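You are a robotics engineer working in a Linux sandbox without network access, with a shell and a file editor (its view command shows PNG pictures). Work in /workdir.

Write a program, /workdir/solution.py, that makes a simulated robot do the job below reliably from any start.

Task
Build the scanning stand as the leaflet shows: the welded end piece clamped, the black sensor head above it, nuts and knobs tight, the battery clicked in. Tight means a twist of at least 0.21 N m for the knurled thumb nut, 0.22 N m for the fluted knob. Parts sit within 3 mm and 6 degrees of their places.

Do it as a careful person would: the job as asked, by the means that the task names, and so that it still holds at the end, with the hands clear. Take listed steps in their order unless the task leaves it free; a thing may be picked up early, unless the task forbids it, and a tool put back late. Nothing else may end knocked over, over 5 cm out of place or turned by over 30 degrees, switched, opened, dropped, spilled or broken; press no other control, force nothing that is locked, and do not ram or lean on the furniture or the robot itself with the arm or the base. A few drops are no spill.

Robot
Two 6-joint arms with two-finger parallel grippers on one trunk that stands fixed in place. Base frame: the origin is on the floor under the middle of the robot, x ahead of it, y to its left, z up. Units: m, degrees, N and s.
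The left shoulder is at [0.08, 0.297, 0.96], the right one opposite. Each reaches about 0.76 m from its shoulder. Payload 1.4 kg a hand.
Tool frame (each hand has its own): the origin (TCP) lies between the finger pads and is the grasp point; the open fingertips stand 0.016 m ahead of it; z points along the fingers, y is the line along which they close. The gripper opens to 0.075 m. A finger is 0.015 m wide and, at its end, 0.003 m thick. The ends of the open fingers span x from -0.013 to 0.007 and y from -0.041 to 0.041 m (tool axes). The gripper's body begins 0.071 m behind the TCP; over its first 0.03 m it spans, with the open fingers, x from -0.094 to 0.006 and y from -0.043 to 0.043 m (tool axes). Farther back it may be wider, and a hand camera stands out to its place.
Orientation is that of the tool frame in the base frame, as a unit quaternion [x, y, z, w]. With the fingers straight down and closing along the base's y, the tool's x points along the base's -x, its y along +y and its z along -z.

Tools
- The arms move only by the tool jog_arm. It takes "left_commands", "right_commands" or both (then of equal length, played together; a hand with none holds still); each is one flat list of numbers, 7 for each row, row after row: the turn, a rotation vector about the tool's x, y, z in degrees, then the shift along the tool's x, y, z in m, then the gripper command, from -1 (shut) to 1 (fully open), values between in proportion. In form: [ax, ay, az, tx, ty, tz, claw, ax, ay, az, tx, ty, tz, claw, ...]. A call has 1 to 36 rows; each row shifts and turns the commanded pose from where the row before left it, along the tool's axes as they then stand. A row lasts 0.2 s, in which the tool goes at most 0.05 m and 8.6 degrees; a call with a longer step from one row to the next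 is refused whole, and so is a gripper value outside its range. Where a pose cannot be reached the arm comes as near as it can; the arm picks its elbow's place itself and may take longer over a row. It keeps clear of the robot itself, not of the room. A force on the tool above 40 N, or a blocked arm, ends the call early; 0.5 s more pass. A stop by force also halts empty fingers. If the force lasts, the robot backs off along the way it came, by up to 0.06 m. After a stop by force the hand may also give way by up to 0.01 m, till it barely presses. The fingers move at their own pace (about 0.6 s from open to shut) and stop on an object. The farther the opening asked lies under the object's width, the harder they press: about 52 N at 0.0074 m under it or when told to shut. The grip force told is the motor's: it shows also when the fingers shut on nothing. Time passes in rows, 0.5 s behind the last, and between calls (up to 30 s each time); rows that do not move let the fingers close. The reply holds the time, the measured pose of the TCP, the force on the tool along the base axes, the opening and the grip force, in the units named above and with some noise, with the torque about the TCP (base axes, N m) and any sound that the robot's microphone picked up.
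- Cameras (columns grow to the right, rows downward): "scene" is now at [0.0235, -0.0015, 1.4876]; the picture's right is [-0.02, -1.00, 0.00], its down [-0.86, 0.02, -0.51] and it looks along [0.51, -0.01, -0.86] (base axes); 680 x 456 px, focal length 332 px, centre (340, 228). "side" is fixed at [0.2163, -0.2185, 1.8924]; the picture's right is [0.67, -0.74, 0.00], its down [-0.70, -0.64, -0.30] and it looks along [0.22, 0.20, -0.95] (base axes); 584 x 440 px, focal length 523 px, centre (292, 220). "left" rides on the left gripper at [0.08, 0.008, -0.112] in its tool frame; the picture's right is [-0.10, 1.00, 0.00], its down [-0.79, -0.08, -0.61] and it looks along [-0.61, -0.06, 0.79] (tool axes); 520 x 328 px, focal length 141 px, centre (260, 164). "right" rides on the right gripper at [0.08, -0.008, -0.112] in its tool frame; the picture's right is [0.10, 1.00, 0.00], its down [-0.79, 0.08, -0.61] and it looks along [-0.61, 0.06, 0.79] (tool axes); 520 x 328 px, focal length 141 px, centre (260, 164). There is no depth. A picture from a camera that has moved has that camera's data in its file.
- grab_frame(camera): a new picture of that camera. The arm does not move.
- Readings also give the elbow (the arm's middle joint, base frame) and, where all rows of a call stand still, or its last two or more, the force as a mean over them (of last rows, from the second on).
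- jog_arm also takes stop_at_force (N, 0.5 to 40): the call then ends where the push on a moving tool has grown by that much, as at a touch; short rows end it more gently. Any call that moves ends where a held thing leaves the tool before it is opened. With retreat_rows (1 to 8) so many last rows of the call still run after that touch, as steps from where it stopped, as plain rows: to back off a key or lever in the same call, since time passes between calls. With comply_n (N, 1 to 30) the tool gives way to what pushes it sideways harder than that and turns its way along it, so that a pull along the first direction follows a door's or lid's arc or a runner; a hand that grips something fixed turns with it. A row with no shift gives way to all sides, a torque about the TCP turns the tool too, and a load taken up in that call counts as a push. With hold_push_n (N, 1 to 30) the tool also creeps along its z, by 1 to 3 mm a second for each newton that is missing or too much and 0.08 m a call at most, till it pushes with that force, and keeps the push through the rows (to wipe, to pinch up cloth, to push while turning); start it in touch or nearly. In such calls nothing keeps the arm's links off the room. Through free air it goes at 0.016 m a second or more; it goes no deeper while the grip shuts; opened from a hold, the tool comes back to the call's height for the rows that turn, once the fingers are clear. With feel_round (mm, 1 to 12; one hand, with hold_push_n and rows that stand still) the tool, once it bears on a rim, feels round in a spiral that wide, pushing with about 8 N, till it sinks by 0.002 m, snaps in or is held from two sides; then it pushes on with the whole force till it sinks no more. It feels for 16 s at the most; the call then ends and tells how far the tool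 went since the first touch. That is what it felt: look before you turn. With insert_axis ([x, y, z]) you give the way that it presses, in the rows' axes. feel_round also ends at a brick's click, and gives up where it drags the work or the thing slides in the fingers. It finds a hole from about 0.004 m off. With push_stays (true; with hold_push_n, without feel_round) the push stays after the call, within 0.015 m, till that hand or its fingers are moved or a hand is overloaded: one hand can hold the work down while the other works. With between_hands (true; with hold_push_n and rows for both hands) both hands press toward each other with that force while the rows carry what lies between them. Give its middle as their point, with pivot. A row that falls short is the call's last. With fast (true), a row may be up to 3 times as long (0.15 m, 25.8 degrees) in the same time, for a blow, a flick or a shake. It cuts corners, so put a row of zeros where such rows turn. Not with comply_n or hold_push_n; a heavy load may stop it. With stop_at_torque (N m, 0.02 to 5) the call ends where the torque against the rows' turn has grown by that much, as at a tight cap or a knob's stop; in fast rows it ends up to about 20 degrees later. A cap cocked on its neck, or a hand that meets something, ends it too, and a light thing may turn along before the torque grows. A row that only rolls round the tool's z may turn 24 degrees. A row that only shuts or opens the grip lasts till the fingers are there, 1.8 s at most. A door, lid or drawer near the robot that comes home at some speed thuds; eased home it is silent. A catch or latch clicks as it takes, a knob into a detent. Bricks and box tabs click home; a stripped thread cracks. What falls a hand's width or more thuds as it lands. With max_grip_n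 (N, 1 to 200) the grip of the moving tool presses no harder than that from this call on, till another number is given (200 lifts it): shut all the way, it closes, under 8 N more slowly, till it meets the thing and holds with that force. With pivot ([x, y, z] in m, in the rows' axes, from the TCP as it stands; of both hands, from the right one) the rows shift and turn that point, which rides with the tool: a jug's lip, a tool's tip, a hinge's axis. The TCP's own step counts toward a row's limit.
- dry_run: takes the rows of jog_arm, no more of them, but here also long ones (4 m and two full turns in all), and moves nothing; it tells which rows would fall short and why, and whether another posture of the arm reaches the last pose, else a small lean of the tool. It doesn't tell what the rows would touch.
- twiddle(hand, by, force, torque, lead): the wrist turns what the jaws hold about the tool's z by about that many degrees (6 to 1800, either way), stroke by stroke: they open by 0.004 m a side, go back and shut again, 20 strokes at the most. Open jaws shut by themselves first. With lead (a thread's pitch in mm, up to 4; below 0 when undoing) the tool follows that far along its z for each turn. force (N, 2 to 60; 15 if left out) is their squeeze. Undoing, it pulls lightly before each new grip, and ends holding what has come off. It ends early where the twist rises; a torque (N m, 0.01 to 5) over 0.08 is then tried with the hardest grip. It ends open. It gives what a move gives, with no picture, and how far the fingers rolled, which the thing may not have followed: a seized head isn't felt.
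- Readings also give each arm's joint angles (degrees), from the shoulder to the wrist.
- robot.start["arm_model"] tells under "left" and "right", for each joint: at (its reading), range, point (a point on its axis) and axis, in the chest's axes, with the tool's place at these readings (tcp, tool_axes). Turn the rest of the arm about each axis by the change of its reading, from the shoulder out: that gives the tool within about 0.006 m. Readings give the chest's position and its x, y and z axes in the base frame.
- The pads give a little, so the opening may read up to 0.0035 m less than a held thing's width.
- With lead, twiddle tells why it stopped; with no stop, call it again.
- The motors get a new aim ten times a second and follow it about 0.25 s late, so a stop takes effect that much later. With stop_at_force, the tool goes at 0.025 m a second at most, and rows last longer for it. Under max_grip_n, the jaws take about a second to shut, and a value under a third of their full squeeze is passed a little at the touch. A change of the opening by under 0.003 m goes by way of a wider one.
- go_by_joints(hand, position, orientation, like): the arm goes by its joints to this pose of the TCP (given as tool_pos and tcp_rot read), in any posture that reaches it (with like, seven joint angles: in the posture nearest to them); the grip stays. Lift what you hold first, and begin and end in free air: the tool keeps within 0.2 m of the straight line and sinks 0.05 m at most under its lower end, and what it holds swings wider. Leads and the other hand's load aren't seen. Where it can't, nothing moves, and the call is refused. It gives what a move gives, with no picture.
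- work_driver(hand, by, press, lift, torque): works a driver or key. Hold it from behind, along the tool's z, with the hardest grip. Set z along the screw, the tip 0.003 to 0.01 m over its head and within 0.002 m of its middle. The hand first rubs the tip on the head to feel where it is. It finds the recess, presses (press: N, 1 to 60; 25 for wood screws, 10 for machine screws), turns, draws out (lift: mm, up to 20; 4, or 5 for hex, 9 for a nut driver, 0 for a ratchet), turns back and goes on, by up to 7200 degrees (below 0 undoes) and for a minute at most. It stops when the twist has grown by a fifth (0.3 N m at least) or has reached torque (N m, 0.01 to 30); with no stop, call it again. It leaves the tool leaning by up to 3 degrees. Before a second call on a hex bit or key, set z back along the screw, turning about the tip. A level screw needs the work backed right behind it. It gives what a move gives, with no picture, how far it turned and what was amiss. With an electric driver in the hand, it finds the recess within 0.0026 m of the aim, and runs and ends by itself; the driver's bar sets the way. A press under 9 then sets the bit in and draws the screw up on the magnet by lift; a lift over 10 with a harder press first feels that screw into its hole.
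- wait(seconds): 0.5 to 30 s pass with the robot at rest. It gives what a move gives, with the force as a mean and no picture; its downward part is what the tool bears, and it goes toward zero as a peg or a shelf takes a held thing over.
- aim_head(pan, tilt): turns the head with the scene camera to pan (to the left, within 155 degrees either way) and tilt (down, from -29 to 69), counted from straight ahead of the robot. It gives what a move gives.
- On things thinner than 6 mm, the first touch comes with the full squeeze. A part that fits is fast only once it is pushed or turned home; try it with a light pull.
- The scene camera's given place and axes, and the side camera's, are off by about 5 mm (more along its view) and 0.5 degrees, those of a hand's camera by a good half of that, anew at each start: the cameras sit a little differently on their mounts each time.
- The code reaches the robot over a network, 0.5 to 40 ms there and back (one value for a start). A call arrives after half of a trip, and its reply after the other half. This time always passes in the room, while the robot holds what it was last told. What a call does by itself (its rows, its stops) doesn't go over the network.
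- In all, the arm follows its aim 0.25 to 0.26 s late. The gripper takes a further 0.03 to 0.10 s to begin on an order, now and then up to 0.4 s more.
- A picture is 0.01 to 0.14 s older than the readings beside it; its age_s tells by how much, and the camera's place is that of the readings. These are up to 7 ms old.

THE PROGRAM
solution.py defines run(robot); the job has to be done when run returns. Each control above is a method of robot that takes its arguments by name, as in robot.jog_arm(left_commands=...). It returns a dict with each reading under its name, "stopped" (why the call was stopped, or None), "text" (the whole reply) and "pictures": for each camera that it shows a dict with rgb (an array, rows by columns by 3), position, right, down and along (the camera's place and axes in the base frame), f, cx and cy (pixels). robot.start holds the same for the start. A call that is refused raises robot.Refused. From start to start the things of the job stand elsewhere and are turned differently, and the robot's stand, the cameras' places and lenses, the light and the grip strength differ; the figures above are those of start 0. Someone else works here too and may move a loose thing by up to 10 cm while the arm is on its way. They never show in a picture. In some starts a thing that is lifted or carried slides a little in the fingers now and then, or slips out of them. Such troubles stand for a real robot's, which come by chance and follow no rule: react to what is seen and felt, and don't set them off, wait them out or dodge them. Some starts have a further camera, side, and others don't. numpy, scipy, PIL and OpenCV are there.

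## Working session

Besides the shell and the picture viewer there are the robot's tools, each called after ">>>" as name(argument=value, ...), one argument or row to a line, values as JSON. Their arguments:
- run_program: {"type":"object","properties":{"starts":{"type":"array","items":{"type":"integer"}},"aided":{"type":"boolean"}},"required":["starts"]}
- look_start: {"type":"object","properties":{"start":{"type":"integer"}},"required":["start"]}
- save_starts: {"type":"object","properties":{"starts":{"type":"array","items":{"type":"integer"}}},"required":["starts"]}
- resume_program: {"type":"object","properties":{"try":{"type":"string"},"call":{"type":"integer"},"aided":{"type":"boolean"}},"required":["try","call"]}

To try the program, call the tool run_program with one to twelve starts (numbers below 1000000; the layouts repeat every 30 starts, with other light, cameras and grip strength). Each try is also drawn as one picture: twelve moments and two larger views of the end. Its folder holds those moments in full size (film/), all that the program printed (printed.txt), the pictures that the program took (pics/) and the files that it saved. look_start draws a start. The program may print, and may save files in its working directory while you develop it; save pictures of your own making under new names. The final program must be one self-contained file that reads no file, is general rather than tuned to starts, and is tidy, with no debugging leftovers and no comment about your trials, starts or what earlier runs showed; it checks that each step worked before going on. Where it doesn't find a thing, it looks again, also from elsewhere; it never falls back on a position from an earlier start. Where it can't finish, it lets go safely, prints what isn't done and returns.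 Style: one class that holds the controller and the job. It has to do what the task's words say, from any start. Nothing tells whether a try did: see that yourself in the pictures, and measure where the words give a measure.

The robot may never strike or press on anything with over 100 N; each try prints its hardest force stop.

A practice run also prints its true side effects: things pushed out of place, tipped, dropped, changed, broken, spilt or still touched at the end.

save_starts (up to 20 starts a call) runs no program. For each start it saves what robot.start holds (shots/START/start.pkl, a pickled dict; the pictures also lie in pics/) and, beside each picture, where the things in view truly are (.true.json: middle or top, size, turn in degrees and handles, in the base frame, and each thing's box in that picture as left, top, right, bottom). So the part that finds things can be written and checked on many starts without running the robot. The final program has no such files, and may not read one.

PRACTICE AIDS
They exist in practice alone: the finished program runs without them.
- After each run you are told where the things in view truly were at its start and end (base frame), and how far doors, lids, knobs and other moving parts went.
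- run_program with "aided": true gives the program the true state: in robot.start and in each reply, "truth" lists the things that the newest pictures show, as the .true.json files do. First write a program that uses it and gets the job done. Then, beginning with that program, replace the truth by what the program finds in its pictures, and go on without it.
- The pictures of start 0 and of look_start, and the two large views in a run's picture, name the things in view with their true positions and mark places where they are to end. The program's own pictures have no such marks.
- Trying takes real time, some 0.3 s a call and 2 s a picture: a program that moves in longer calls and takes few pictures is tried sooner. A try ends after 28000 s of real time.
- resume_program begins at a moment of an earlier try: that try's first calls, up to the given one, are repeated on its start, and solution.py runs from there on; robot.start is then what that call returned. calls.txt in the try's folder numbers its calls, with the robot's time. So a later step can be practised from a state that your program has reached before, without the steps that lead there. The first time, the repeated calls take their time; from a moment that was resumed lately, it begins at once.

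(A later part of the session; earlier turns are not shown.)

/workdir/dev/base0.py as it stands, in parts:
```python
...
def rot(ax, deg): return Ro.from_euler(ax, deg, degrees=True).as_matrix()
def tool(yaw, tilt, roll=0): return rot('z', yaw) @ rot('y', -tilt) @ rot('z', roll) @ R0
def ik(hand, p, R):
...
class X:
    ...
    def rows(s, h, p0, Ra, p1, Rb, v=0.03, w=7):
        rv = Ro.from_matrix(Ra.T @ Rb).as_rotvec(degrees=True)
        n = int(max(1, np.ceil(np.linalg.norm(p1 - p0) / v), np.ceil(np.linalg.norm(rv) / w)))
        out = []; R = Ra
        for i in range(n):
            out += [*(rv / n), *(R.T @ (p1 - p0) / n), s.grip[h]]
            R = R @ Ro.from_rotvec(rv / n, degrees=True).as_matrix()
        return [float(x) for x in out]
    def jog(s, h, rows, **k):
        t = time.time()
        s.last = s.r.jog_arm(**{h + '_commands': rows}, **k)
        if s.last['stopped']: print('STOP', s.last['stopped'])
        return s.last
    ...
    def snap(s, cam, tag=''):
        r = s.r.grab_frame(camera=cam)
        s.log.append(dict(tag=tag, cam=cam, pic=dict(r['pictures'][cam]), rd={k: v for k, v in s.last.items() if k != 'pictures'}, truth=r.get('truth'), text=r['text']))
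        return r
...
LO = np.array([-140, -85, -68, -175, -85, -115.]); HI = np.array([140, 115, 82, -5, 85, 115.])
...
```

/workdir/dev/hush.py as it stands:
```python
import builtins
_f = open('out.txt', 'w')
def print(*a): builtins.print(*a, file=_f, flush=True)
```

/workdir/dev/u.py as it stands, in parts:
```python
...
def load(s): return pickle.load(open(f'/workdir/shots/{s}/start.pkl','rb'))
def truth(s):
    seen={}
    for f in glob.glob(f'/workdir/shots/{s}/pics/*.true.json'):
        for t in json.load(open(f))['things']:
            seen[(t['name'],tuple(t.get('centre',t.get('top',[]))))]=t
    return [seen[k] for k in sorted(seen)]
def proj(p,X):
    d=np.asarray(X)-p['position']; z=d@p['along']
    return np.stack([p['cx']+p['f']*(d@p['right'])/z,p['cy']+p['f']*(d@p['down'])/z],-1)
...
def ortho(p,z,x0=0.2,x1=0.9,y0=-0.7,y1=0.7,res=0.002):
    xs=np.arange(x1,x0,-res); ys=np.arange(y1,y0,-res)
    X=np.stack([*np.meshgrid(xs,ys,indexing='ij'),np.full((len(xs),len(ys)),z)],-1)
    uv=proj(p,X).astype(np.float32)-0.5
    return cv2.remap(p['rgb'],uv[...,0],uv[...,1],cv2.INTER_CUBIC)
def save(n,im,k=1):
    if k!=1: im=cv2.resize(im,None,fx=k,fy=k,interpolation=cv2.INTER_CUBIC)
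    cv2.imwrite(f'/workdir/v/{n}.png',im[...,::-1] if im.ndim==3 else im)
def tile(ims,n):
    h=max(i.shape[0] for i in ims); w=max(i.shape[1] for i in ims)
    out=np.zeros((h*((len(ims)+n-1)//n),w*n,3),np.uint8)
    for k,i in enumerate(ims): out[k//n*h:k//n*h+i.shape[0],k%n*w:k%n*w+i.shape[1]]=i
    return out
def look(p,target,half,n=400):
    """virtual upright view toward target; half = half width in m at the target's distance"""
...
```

View /workdir/v/a.png

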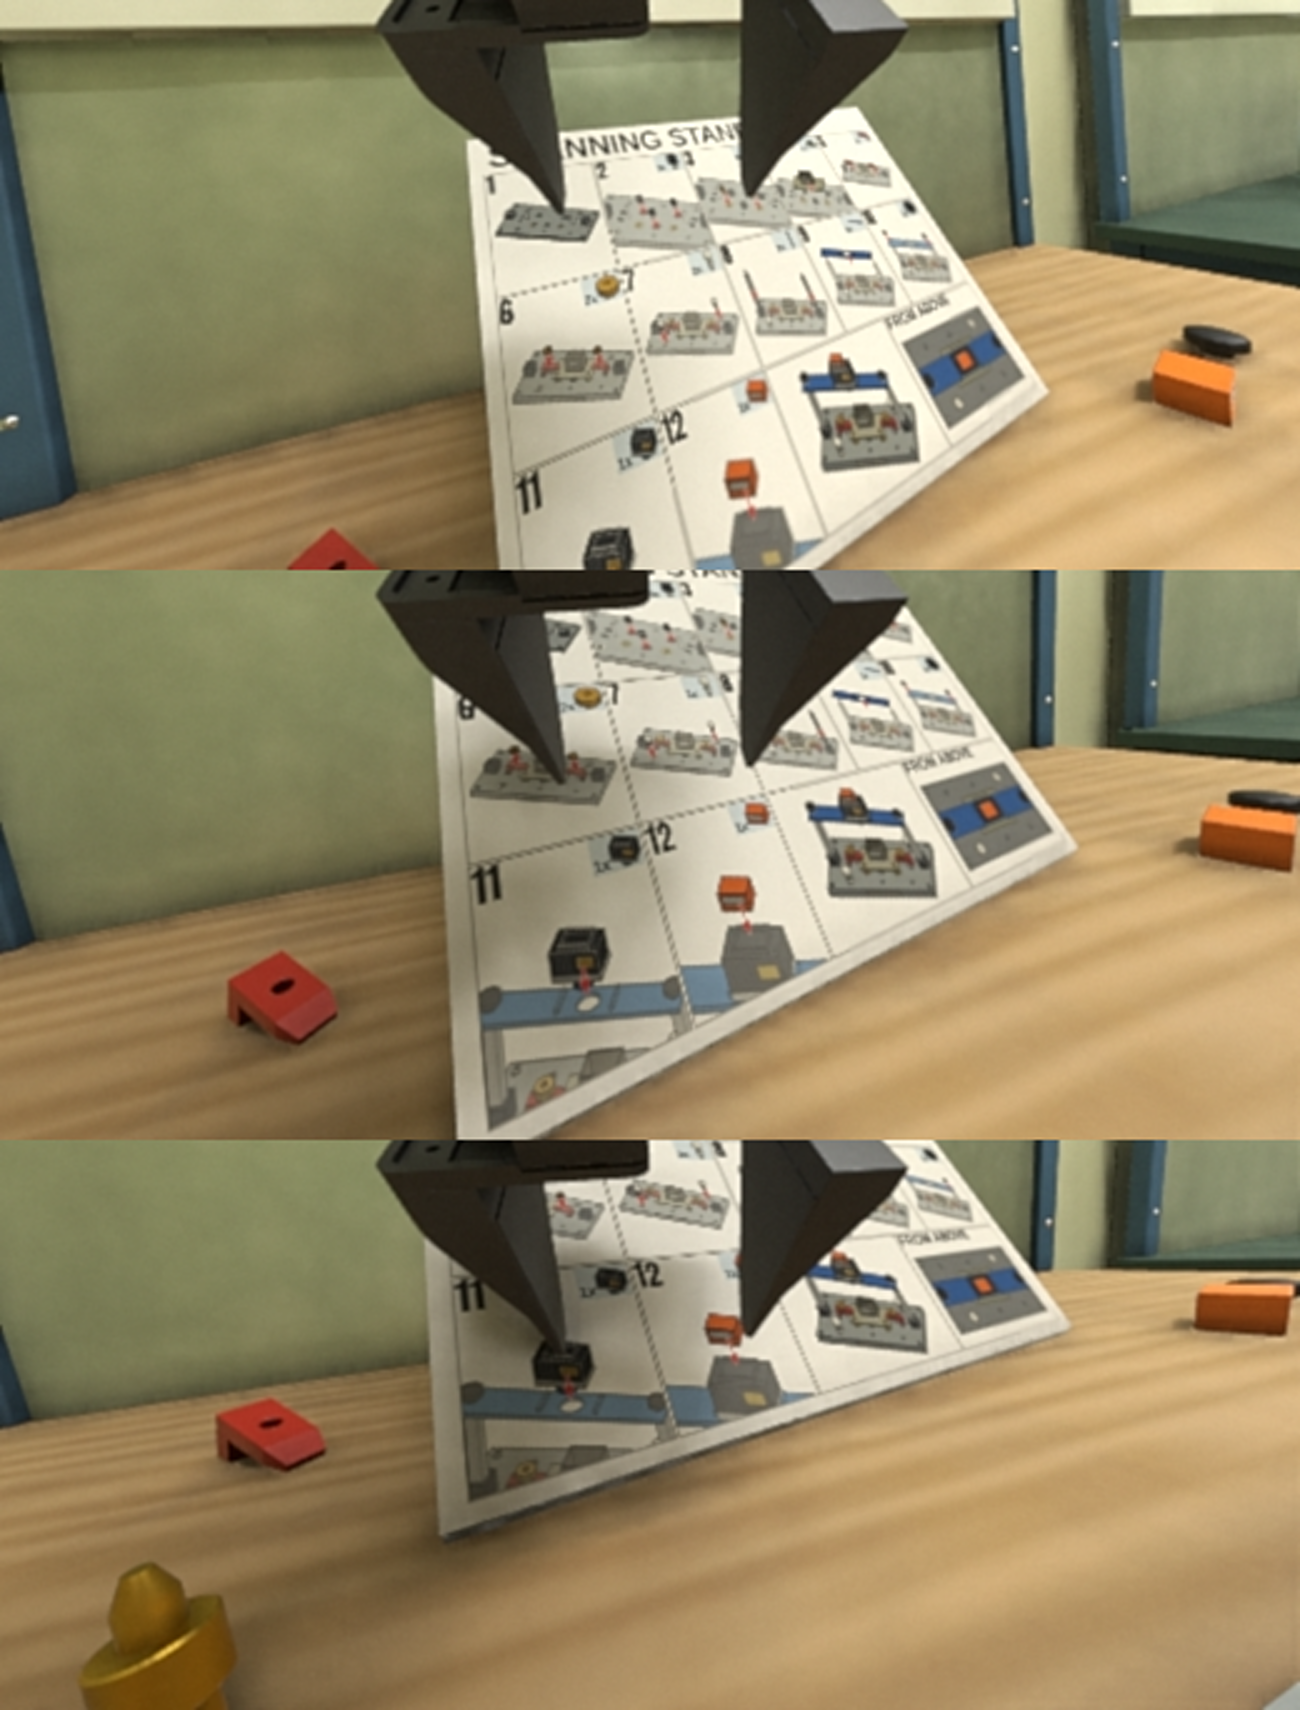

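View /workdir/v/b.png

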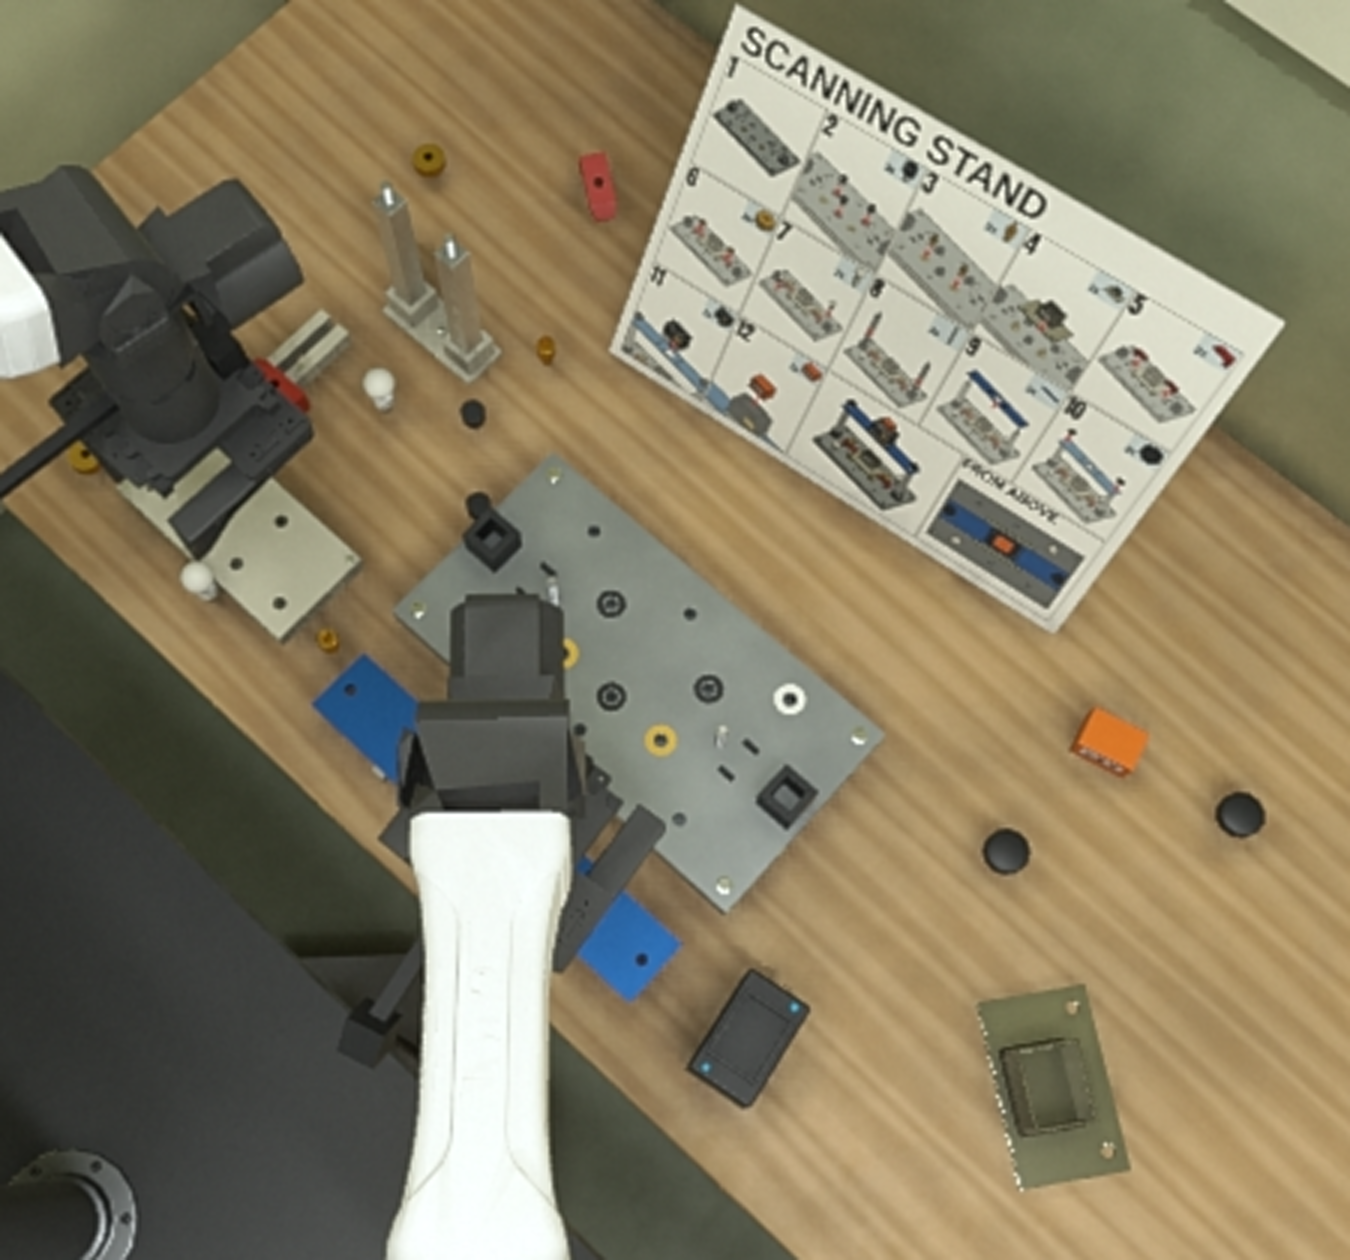

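```bash
cd /workdir/dev && rm -f ../v/*.png; python3 -c "
from u import *
L=pickle.load(open('../runs/005_start0/log.pkl','rb'))
save('a',tile([look(l['pic'],np.array(l['rd']['right_tool_pos'])+[-.03,-.06,0],0.15,440) for l in L if l['tag']=='grip'],3))
T={'piece':([.46,-.42,.755],.09),'knob':([.566,-.292,.751],.04),'bat':([.682,-.297,.754],.05),'head':([.333,-.239,.78],.08),'sock':([.485,-.15,.77],.06),'stud':([.485,-.09,.77],.06),'button':([.553,.239,.754],.04),'target':([.515,.303,.768],.05),'pin':([.342,.188,.761],.05),'nut':([.321,.444,.748],.04),'clamp':([.463,.375,.754],.06),'post':([.595,.286,.83],.12),'bridge':([.326,0,.76],.08)}
ims=[]
for i,l in enumerate(L):
    if l['tag'] in T:
        im=look(l['pic'],*T[l['tag']],300).copy(); cv2.putText(im,str(i),(5,20),0,.7,(255,0,255),2); ims.append(im)
save('b',tile(ims,5))
"
```

```text
(no output)
```

View /workdir/v/a.png

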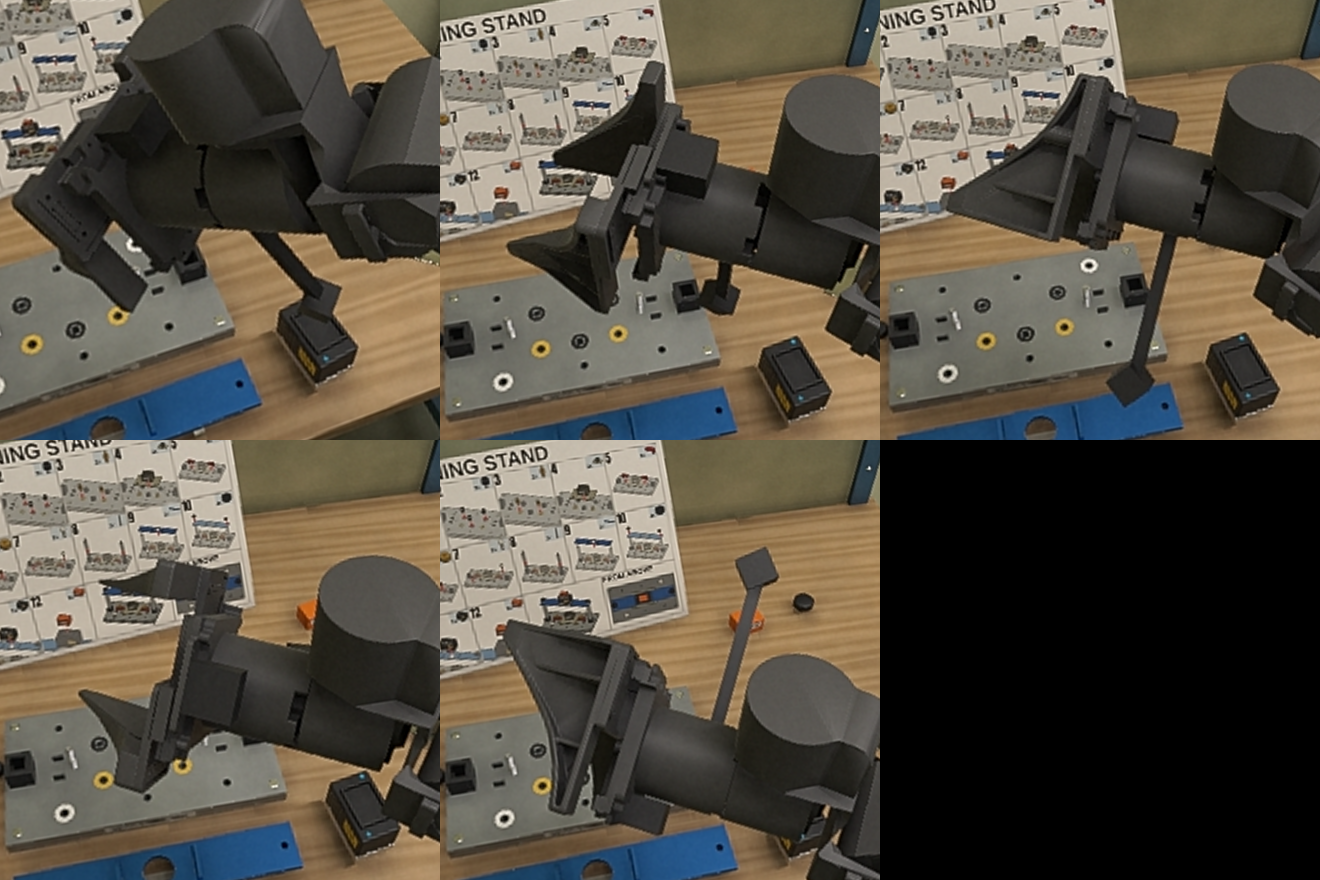

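View /workdir/v/b.png

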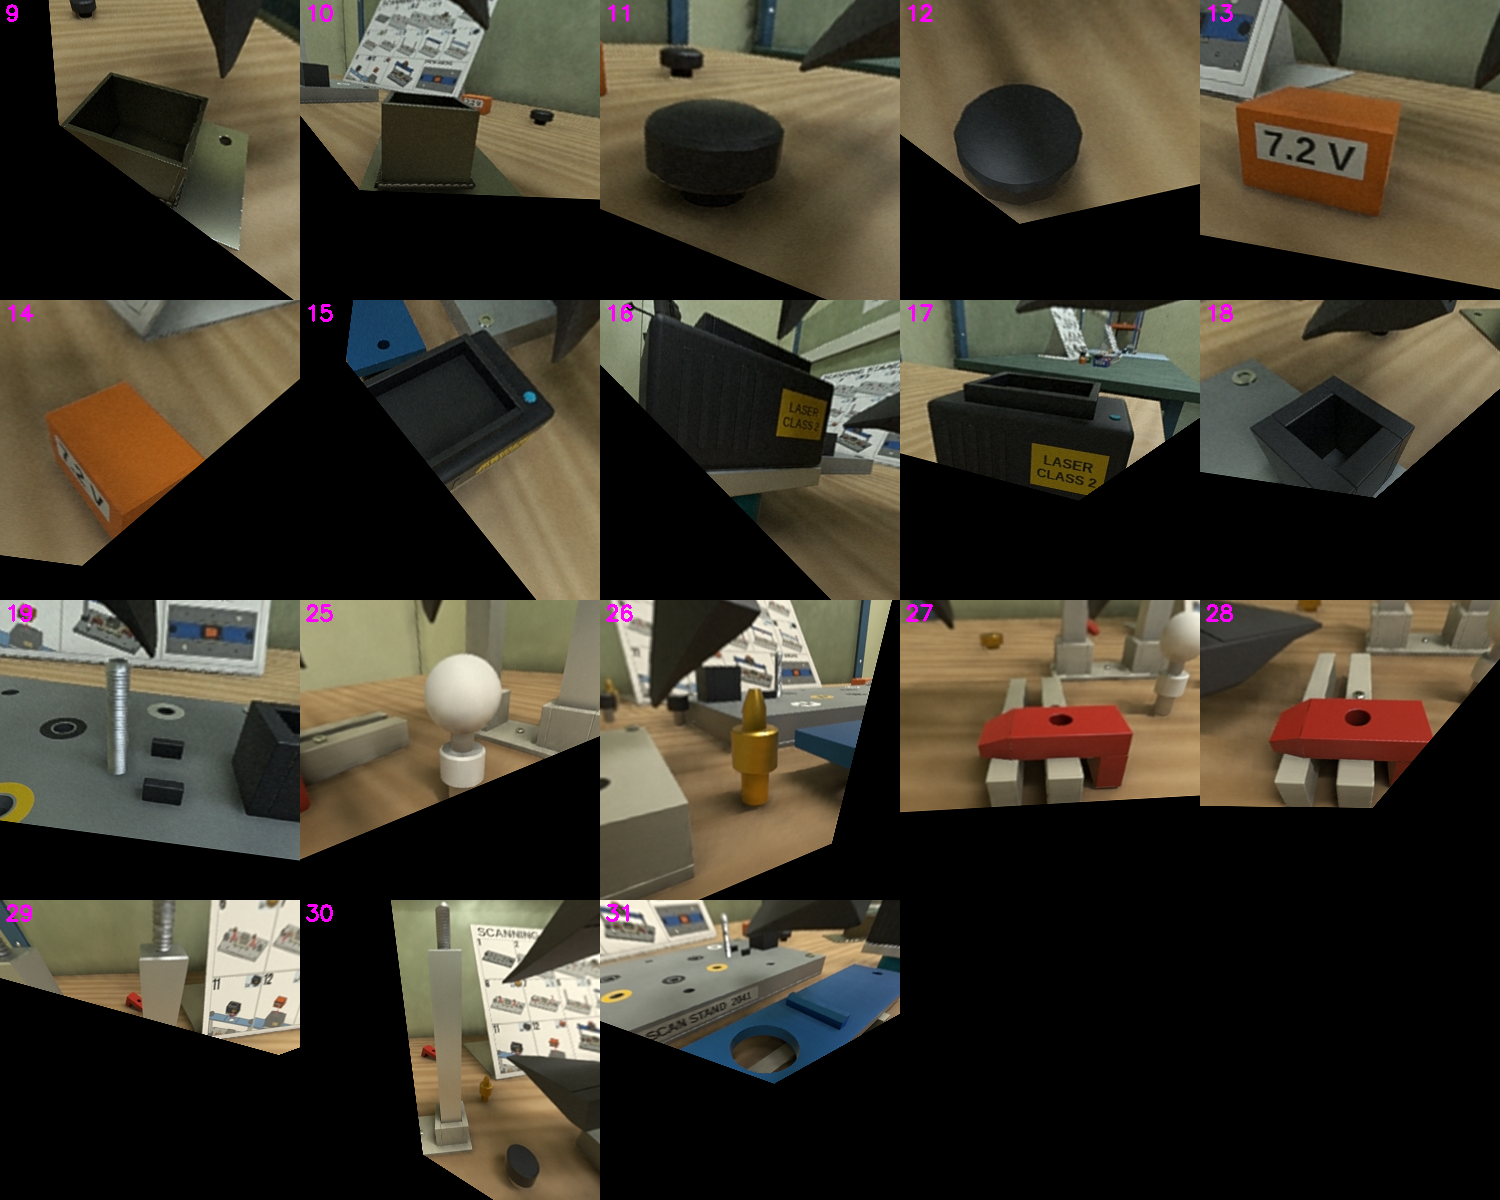

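```bash
cd /workdir/dev && rm -f ../v/*.png; cat > leaf.py <<'EOF'
from u import *
d=load(0); ref=d['pictures']['side']['rgb']
src=np.float32([(737,4),(1284,323),(1055,633),(611,352)])/3+[90,0]-0.5
W,H=1500,1060
Hm=cv2.getPerspectiveTransform(np.float32(src),np.float32([(0,0),(W,0),(W,H),(0,H)]))
base=cv2.warpPerspective(ref,Hm,(W,H),flags=cv2.INTER_CUBIC)
TL=np.array([0.8381,0.2322,0.9923]);TR=np.array([0.8885,-0.1937,0.9938]);BL=np.array([0.682,0.207,0.742])
TL=BL+(TL-BL)*1.0;TL[1]=0.225;TR=TL+(TR-np.array([0.8381,0.2322,0.9923]))*0.98
pics=[l['pic'] for l in pickle.load(open('../runs/005_start0/log.pkl','rb')) if l['tag']=='leaf']+[l['pic'] for l in pickle.load(open('../runs/004_start0/log.pkl','rb')) if l['cam']=='left']
sift=cv2.SIFT_create(); k0,d0=sift.detectAndCompute(cv2.resize(base,None,fx=.5,fy=.5),None)
acc=base*1e-9;ws=np.full((H,W,1),1e-9)
for p in pics:
    uv=proj(p,np.array([TL,TR,TR+BL-TL,BL]))
    H1=cv2.getPerspectiveTransform(np.float32(uv),np.float32([(0,0),(W,0),(W,H),(0,H)]))
    im=cv2.warpPerspective(p['rgb'],H1,(W,H),flags=cv2.INTER_CUBIC)
    k1,d1=sift.detectAndCompute(cv2.resize(im,None,fx=.5,fy=.5),None)
    m=[a for a,b in cv2.BFMatcher().knnMatch(d1,d0,k=2) if a.distance<.8*b.distance]
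    H2,inl=cv2.findHomography(np.float32([k1[a.queryIdx].pt for a in m])*2,np.float32([k0[a.trainIdx].pt for a in m])*2,cv2.RANSAC,5)
    HH=H2@H1; print(inl.sum())
    if inl.sum()<12: continue
    im=cv2.warpPerspective(p['rgb'],HH,(W,H),flags=cv2.INTER_CUBIC)
    dark=cv2.dilate(cv2.morphologyEx((p['rgb'].max(2)<70).astype(np.uint8),cv2.MORPH_OPEN,np.ones((1,1))),np.ones((1,1)))
    n,lab=cv2.connectedComponents(dark); mask=cv2.dilate((lab==lab[300,260]).astype(np.uint8),np.ones((7,7)))==0; mask[200:,150:370]=0
    mk=cv2.warpPerspective(mask.astype(np.float32),HH,(W,H))>.99
    g=np.stack([*np.meshgrid(np.arange(W),np.arange(H)),np.ones((H,W))],-1)@np.linalg.inv(HH).T
    sc=np.abs(np.linalg.det(np.linalg.inv(HH))/g[...,2]**3)
    w=(mk*(sc*10)**8)[...,None]; acc=acc+w*im; ws=ws+w
save('a',(acc/ws).astype(np.uint8))
EOF
python3 leaf.py
```

```text
83
102
28
62
21
40
207
128
50
```

View /workdir/v/a.png

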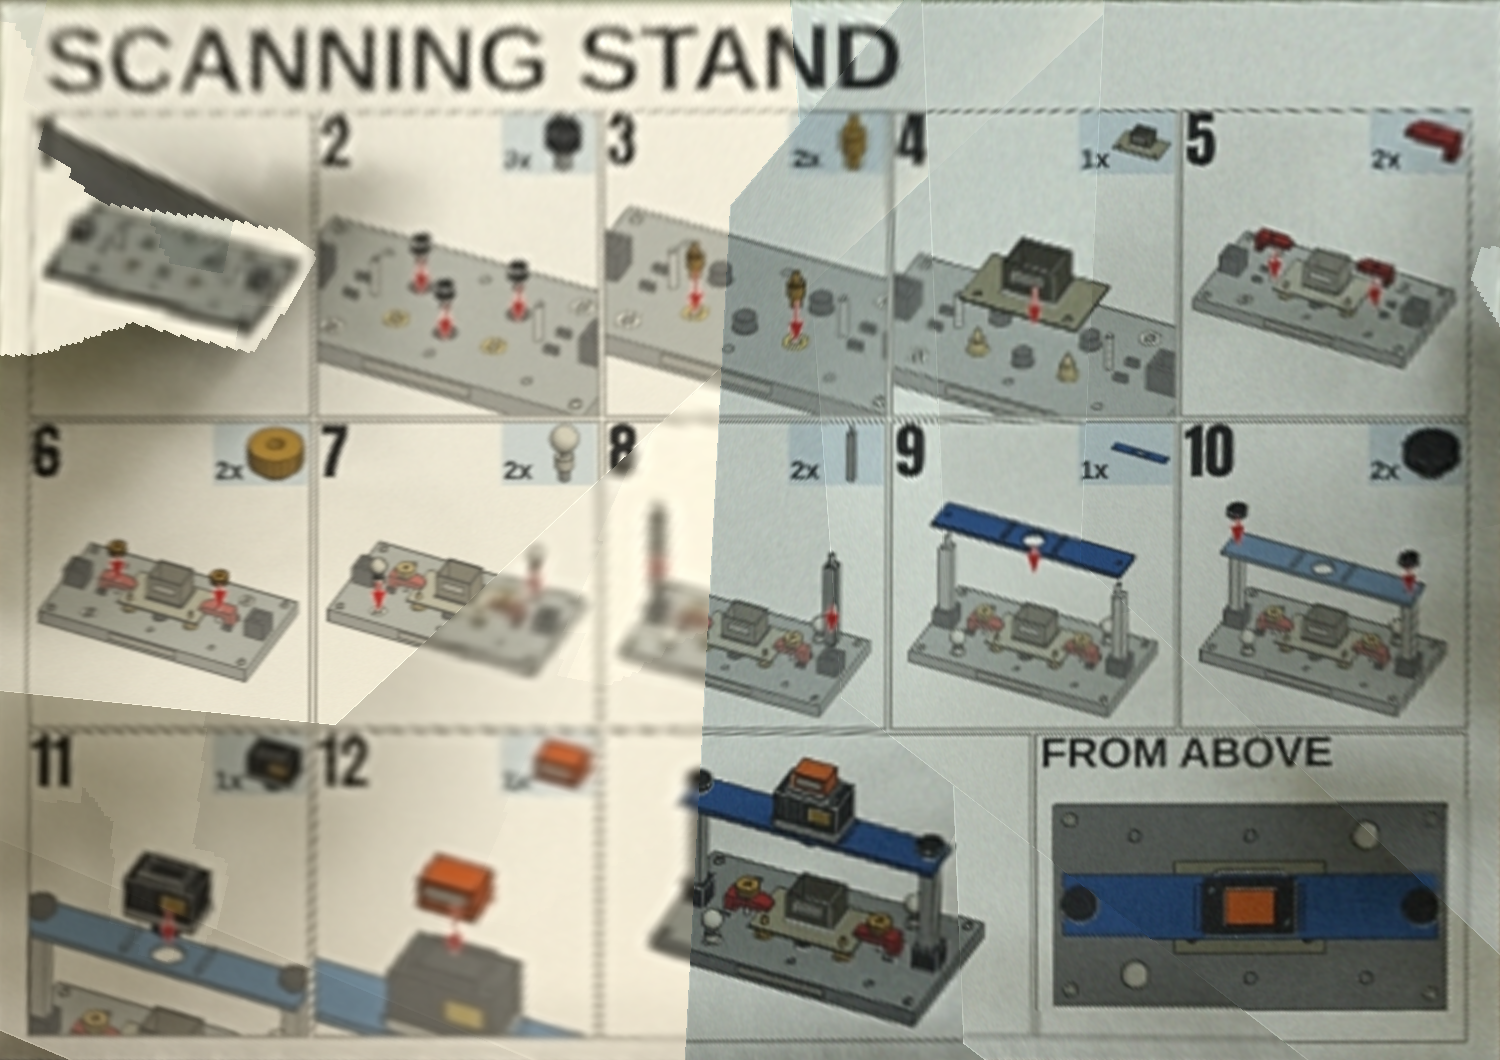

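```bash
cd /workdir
cd dev && rm -f ../v/*.png; cat > avg.py <<'EOF'
from u import *
res=0.0005
def stack(z,x0,x1,y0,y1,starts,cam='side'):
    out=[];ref=None;Ws=[]
    for s in starts:
        d=load(s); po=[t['centre'] for t in truth(s) if t['name']=='square post'][0]; dx,dy=po[0]-.595,po[1]-.286
        im=ortho(d['pictures'][cam],z,x0+dx+1e-6,x1+dx,y0+dy+1e-6,y1+dy,res).astype(np.float32)
        g=np.log(im+10); g=g[...,2]*1.5-g[...,0]*.5; g=cv2.GaussianBlur(g,(0,0),3)-cv2.GaussianBlur(g,(0,0),20)
        if ref is None: ref=g
        r=cv2.matchTemplate(g,ref[50:-50,50:-50],cv2.TM_CCOEFF_NORMED); _,m,_,l=cv2.minMaxLoc(r)
        W=np.float32([[1,0,l[0]-50],[0,1,l[1]-50]])
        try: c,W=cv2.findTransformECC(ref,g,W,cv2.MOTION_AFFINE,(3,30,1e-4))
        except Exception: continue
        if c<.5: continue
        out.append(im);Ws.append(np.r_[W,[[0,0,1]]])
    M=np.linalg.inv(np.mean(Ws,0))
    out=[cv2.warpAffine(im,(W@M)[:2],im.shape[1::-1],flags=cv2.WARP_INVERSE_MAP|cv2.INTER_LINEAR)/im.mean((0,1))*[150,130,110] for im,W in zip(out,Ws)]
    print(len(out)); return np.clip(np.median(out,0),0,255).astype(np.uint8)
im=stack(0.758,0.23,0.65,-0.2,0.46,[28]+list(range(28)))
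for x in np.arange(0.25,0.65,0.05): cv2.putText(im,'%.2f'%x,(8,int((.65-x)/res)+4),0,.45,(255,0,255),1); im[int(round((.65-x)/res)),:8]=255
for y in np.arange(-.15,0.45,0.05): cv2.putText(im,'%.2f'%y,(int((.46-y)/res)-15,22),0,.45,(255,0,255),1); im[:8,int(round((.46-y)/res))]=255
save('a',im)
EOF
python3 avg.py
```

```text
11
```

View /workdir/v/a.png

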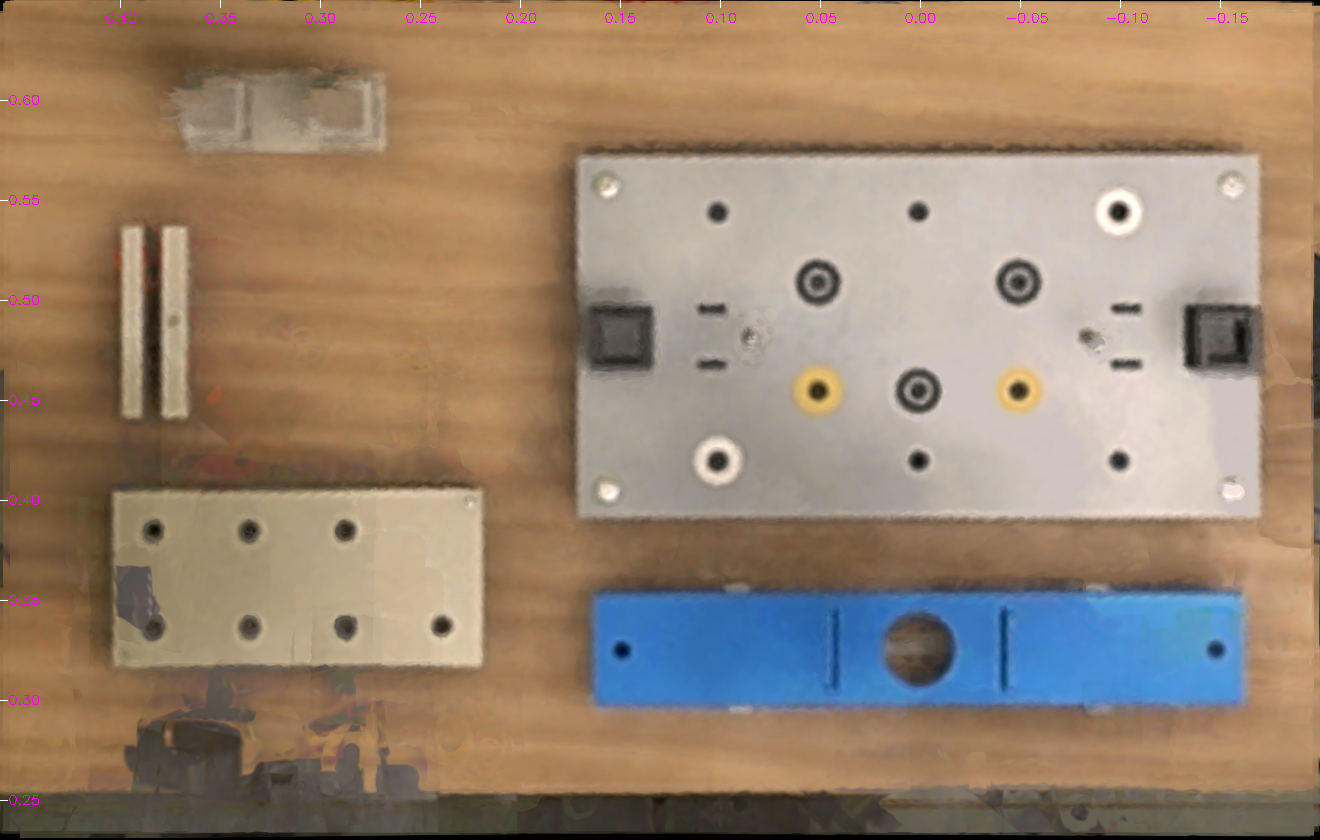

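```bash
cd /workdir/dev && cat > e3.py <<'EOF'
def run(robot):
    x = X(robot); g = np.random.default_rng(1)
    def go(h, p, R):
        p = np.array(p, float); rows = x.rows(h, *x.cmd[h], p, R); t = time.time()
        for i in range(0, len(rows), 252): x.jog(h, rows[i:i + 252])
        x.cmd[h] = (p, R); q, Q = x.pose(h)
        print(h, len(rows) // 7, round(time.time() - t, 2), p, 'err mm', (q - p) * 1000, 'deg', Ro.from_matrix(Q @ R.T).as_rotvec(degrees=True).round(2), 'F', x.last[h + '_wrist_force'], x.last[h + '_moment'])
    print(time.time())
    go('right', [0.25, -0.55, 1.03], tool(-45, 10)); go('left', [0.25, 0.55, 1.03], tool(45, 10))
    robot.aim_head(pan=0, tilt=57); x.snap('scene', 'scene')
    h = 'right'; go(h, [0.36, -0.15, 0.97], tool(20, 0))
    n = 0
    while n < 22:
        p = np.array([g.uniform(.3, .56), g.uniform(-.3, .12), g.uniform(.86, .98)]); az = np.degrees(np.arctan2(p[1] + .3, p[0] - .06))
        R = rot('z', az) @ rot('x', g.uniform(-25, 25)) @ tool(0, g.uniform(-5, 35), g.uniform(-90, 90))
        q, sl = ik(h, p, R)
        if sl < .01 or (q < LO).any() or (q > HI).any(): continue
        n += 1; go(h, p, R); t = time.time(); x.snap(h, 'k'); print('snap', time.time() - t)
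    p = np.array([.47, -.03, .85]); R = tool(30, 15)
    go(h, p, R); x.snap(h, 'b')
    for d, r in [([0, .002, 0], 0), ([0, .004, 0], 0), ([0, .01, 0], 0), ([0, .008, 0], 0), ([0, .004, 0], 0), ([0, 0, 0], 0), ([0, 0, .01], 0), ([0, 0, 0], 0), ([.01, 0, 0], 0), ([0, 0, 0], 0), ([0, 0, 0], 8), ([0, 0, 0], 6), ([0, 0, 0], 0), ([0, 0, 0], -8), ([0, 0, 0], 0)]:
        go(h, p + rot('z', 30) @ d, tool(30, 15, r)); x.snap(h, 'b')
    print(time.time())
    x.save()
EOF
cat hush.py base0.py e3.py > ../solution.py
cat > p1_geom.py <<'EOF'
"""Builds the scanning stand with two arms, guided by the head and hand cameras.

Poses are 4 x 4 matrices in metres, shapes are written in millimetres, angles in degrees.
"""
from types import SimpleNamespace as Record

import cv2
import numpy as np
from scipy.spatial import ConvexHull
from scipy.spatial.transform import Rotation

MM = 0.001
X, Y, Z = np.eye(3)


# ------------------------------------------------------------------ poses

def unit(v):
    return v / np.maximum(np.linalg.norm(v, axis=-1, keepdims=True), 1e-12)


def pose(shift=(0, 0, 0), turn=(0, 0, 0)):
    """The pose, or stack of poses, with this shift and this rotation vector."""
    shift, turn = np.broadcast_arrays(np.asarray(shift, float), np.asarray(turn, float))
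    out = np.zeros(shift.shape[:-1] + (4, 4))
    turned = Rotation.from_rotvec(np.radians(turn.reshape(-1, 3)))
    out[..., :3, :3] = turned.as_matrix().reshape(shift.shape + (3,))
    out[..., :3, 3] = shift
    out[..., 3, 3] = 1
    return out


def spin(axis, degrees):
    return pose(turn=np.multiply.outer(degrees, axis))


def inverse(frame):
    out = np.zeros_like(frame)
    out[..., :3, :3] = np.swapaxes(frame[..., :3, :3], -1, -2)
    out[..., :3, 3] = -np.einsum('...ij,...j->...i', out[..., :3, :3], frame[..., :3, 3])
    out[..., 3, 3] = 1
    return out


def apply(frame, points):
    """Points of a frame in its parent's axes; a stack of frames gives a stack of point sets."""
    moved = points @ np.swapaxes(frame[..., :3, :3], -1, -2)
    return moved + (frame[..., None, :3, 3] if np.ndim(points) > 1 else frame[..., :3, 3])


def shifted(frame, shift):
    out = frame.copy()
    out[..., :3, 3] += shift
    return out


def about(point, motion):
    """The motion, taken about this point."""
    return pose(point) @ motion @ pose(-np.asarray(point))


def turn_between(start, end):
    """The rotation vector, in the parent's axes, that turns start into end."""
    return Rotation.from_matrix(end[:3, :3] @ start[:3, :3].T).as_rotvec(degrees=True)


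def between(start, end, shares):
    """Poses on the straight way from start to end."""
    out = pose(turn=np.outer(shares, turn_between(start, end))) @ start
    out[:, :3, 3] = start[:3, 3] + np.outer(shares, end[:3, 3] - start[:3, 3])
    return out


def angle(a, b):
    return np.degrees(np.arccos(np.clip(np.sum(unit(a) * unit(b), -1), -1, 1)))


def heading(v):
    return np.degrees(np.arctan2(v[..., 1], v[..., 0]))


EOF
```

```text
(no output)
```

>>> run_program(
  starts=[3,28,20],
  aided=true,
)

```text
start 3: the program ran to its end; ended at 79 s after 81 calls; force stops 0; side effects: none; picture: runs/006_start3/film.png
truly, at the start (base frame, m): rest button middle [0.628, 0.139, 0.754], turned 79.0 degrees; rest button middle [0.281, 0.209, 0.754], turned -120.0 degrees; rest button middle [0.384, 0.468, 0.754], turned 6.0 degrees; locating pin middle [0.283, 0.357, 0.761], turned 149.0 degrees; locating pin middle [0.496, 0.183, 0.761], turned 146.0 degrees; reference target middle [0.522, 0.276, 0.768], turned 139.0 degrees; reference target middle [0.602, 0.21, 0.768], turned 78.0 degrees; welded end piece middle [0.36, -0.252, 0.761], turned 16.0 degrees; strap clamp middle [0.463, 0.375, 0.754], turned -90.0 degrees; strap clamp middle [0.517, 0.375, 0.754], turned -90.0 degrees; square post middle [0.595, 0.35, 0.83], turned -90.0 degrees; square post middle [0.595, 0.286, 0.83], turned -90.0 degrees; sensor bridge middle [0.326, 0.0, 0.762], turned -90.0 degrees; black sensor head middle [0.724, -0.298, 0.78], turned 104.0 degrees; knurled thumb nut middle [0.505, 0.481, 0.748], turned -153.0 degrees; knurled thumb nut middle [0.568, 0.461, 0.748], turned -45.0 degrees
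truly, at the end (base frame, m): rest button middle [0.628, 0.139, 0.754], turned 79.0 degrees; rest button middle [0.281, 0.209, 0.754], turned -120.0 degrees; rest button middle [0.384, 0.468, 0.754], turned 6.0 degrees; locating pin middle [0.283, 0.357, 0.761], turned 149.0 degrees; locating pin middle [0.496, 0.183, 0.761], turned 146.0 degrees; reference target middle [0.522, 0.276, 0.768], turned 139.0 degrees; reference target middle [0.602, 0.21, 0.768], turned 78.0 degrees; welded end piece middle [0.36, -0.252, 0.761], turned 16.0 degrees; strap clamp middle [0.463, 0.375, 0.754], turned -90.0 degrees; strap clamp middle [0.517, 0.375, 0.754], turned -90.0 degrees; square post middle [0.595, 0.35, 0.83], turned -90.0 degrees; square post middle [0.595, 0.286, 0.83], turned -90.0 degrees; sensor bridge middle [0.326, 0.0, 0.762], turned -90.0 degrees; black sensor head middle [0.724, -0.298, 0.78], turned 104.0 degrees; knurled thumb nut middle [0.505, 0.481, 0.748], turned -153.0 degrees; knurled thumb nut middle [0.568, 0.461, 0.748], turned -45.0 degrees

start 28: the program ran to its end; ended at 80 s after 81 calls; force stops 0; side effects: none; picture: runs/006_start28/film.png
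truly, at the start (base frame, m): rest button middle [0.475, 0.233, 0.754], turned -54.0 degrees; rest button middle [0.587, 0.419, 0.754], turned 77.0 degrees; rest button middle [0.57, 0.212, 0.754], turned -57.0 degrees; locating pin middle [0.28, 0.293, 0.761], turned -24.0 degrees; locating pin middle [0.3, 0.513, 0.761], turned -46.0 degrees; reference target middle [0.641, 0.206, 0.768], turned 71.0 degrees; reference target middle [0.349, 0.485, 0.768], turned 86.0 degrees; welded end piece middle [0.702, -0.312, 0.761], turned 72.0 degrees; strap clamp middle [0.42, 0.339, 0.755], turned -55.0 degrees; strap clamp middle [0.529, 0.329, 0.746], turned 72.0 degrees; square post middle [0.595, 0.35, 0.83], turned -90.0 degrees; square post middle [0.595, 0.286, 0.83], turned -90.0 degrees; sensor bridge middle [0.326, 0.0, 0.762], turned -90.0 degrees; black sensor head middle [0.45, -0.369, 0.78], turned 151.0 degrees; knurled thumb nut middle [0.426, 0.215, 0.748], turned -8.0 degrees; knurled thumb nut middle [0.639, 0.132, 0.748], turned -25.0 degrees
truly, at the end (base frame, m): rest button middle [0.475, 0.233, 0.754], turned -54.0 degrees; rest button middle [0.587, 0.419, 0.754], turned 77.0 degrees; rest button middle [0.57, 0.212, 0.754], turned -57.0 degrees; locating pin middle [0.28, 0.293, 0.761], turned -24.0 degrees; locating pin middle [0.3, 0.513, 0.761], turned -46.0 degrees; reference target middle [0.641, 0.206, 0.768], turned 71.0 degrees; reference target middle [0.349, 0.485, 0.768], turned 86.0 degrees; welded end piece middle [0.702, -0.312, 0.761], turned 72.0 degrees; strap clamp middle [0.42, 0.339, 0.755], turned -55.0 degrees; strap clamp middle [0.529, 0.329, 0.746], turned 72.0 degrees; square post middle [0.595, 0.35, 0.83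], turned -90.0 degrees; square post middle [0.595, 0.286, 0.83], turned -90.0 degrees; sensor bridge middle [0.326, 0.0, 0.762], turned -90.0 degrees; black sensor head middle [0.45, -0.369, 0.78], turned 151.0 degrees; knurled thumb nut middle [0.426, 0.215, 0.748], turned -8.0 degrees; knurled thumb nut middle [0.639, 0.132, 0.748], turned -25.0 degrees

start 20: the program ran to its end; ended at 80 s after 81 calls; force stops 0; side effects: none; picture: runs/006_start20/film.png
truly, at the start (base frame, m): rest button middle [0.368, 0.04, 0.75], turned -90.0 degrees; rest button middle [0.623, 0.104, 0.754], turned -168.0 degrees; rest button middle [0.672, 0.268, 0.754], turned -94.0 degrees; locating pin middle [0.477, 0.336, 0.761], turned 138.0 degrees; locating pin middle [0.272, -0.106, 0.761], turned -2.0 degrees; reference target middle [0.567, 0.136, 0.768], turned 97.0 degrees; reference target middle [0.568, 0.335, 0.768], turned 156.0 degrees; welded end piece middle [0.371, -0.369, 0.761], turned -9.0 degrees; strap clamp middle [0.506, 0.189, 0.746], turned 75.0 degrees; strap clamp middle [0.517, 0.275, 0.754], turned -90.0 degrees; square post middle [0.595, 0.25, 0.83], turned -90.0 degrees; square post middle [0.595, 0.186, 0.83], turned -90.0 degrees; sensor bridge middle [0.325, -0.1, 0.762], turned -90.0 degrees; black sensor head middle [0.433, -0.564, 0.78], turned 75.0 degrees; knurled thumb nut middle [0.459, 0.161, 0.748], turned 176.0 degrees; knurled thumb nut middle [0.634, -0.014, 0.748], turned 146.0 degrees
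truly, at the end (base frame, m): rest button middle [0.368, 0.04, 0.75], turned -90.0 degrees; rest button middle [0.623, 0.104, 0.754], turned -168.0 degrees; rest button middle [0.672, 0.268, 0.754], turned -94.0 degrees; locating pin middle [0.477, 0.336, 0.761], turned 138.0 degrees; locating pin middle [0.272, -0.106, 0.761], turned -2.0 degrees; reference target middle [0.567, 0.136, 0.768], turned 97.0 degrees; reference target middle [0.568, 0.335, 0.768], turned 156.0 degrees; welded end piece middle [0.371, -0.369, 0.761], turned -9.0 degrees; strap clamp middle [0.506, 0.189, 0.746], turned 75.0 degrees; strap clamp middle [0.517, 0.275, 0.754], turned -90.0 degrees; square post middle [0.595, 0.25, 0.83], turned -90.0 degrees; square post middle [0.595, 0.186, 0.83], turned -90.0 degrees; sensor bridge middle [0.325, -0.1, 0.762], turned -90.0 degrees; black sensor head middle [0.433, -0.564, 0.78], turned 75.0 degrees; knurled thumb nut middle [0.459, 0.161, 0.748], turned 176.0 degrees; knurled thumb nut middle [0.634, -0.014, 0.748], turned 146.0 degrees
```

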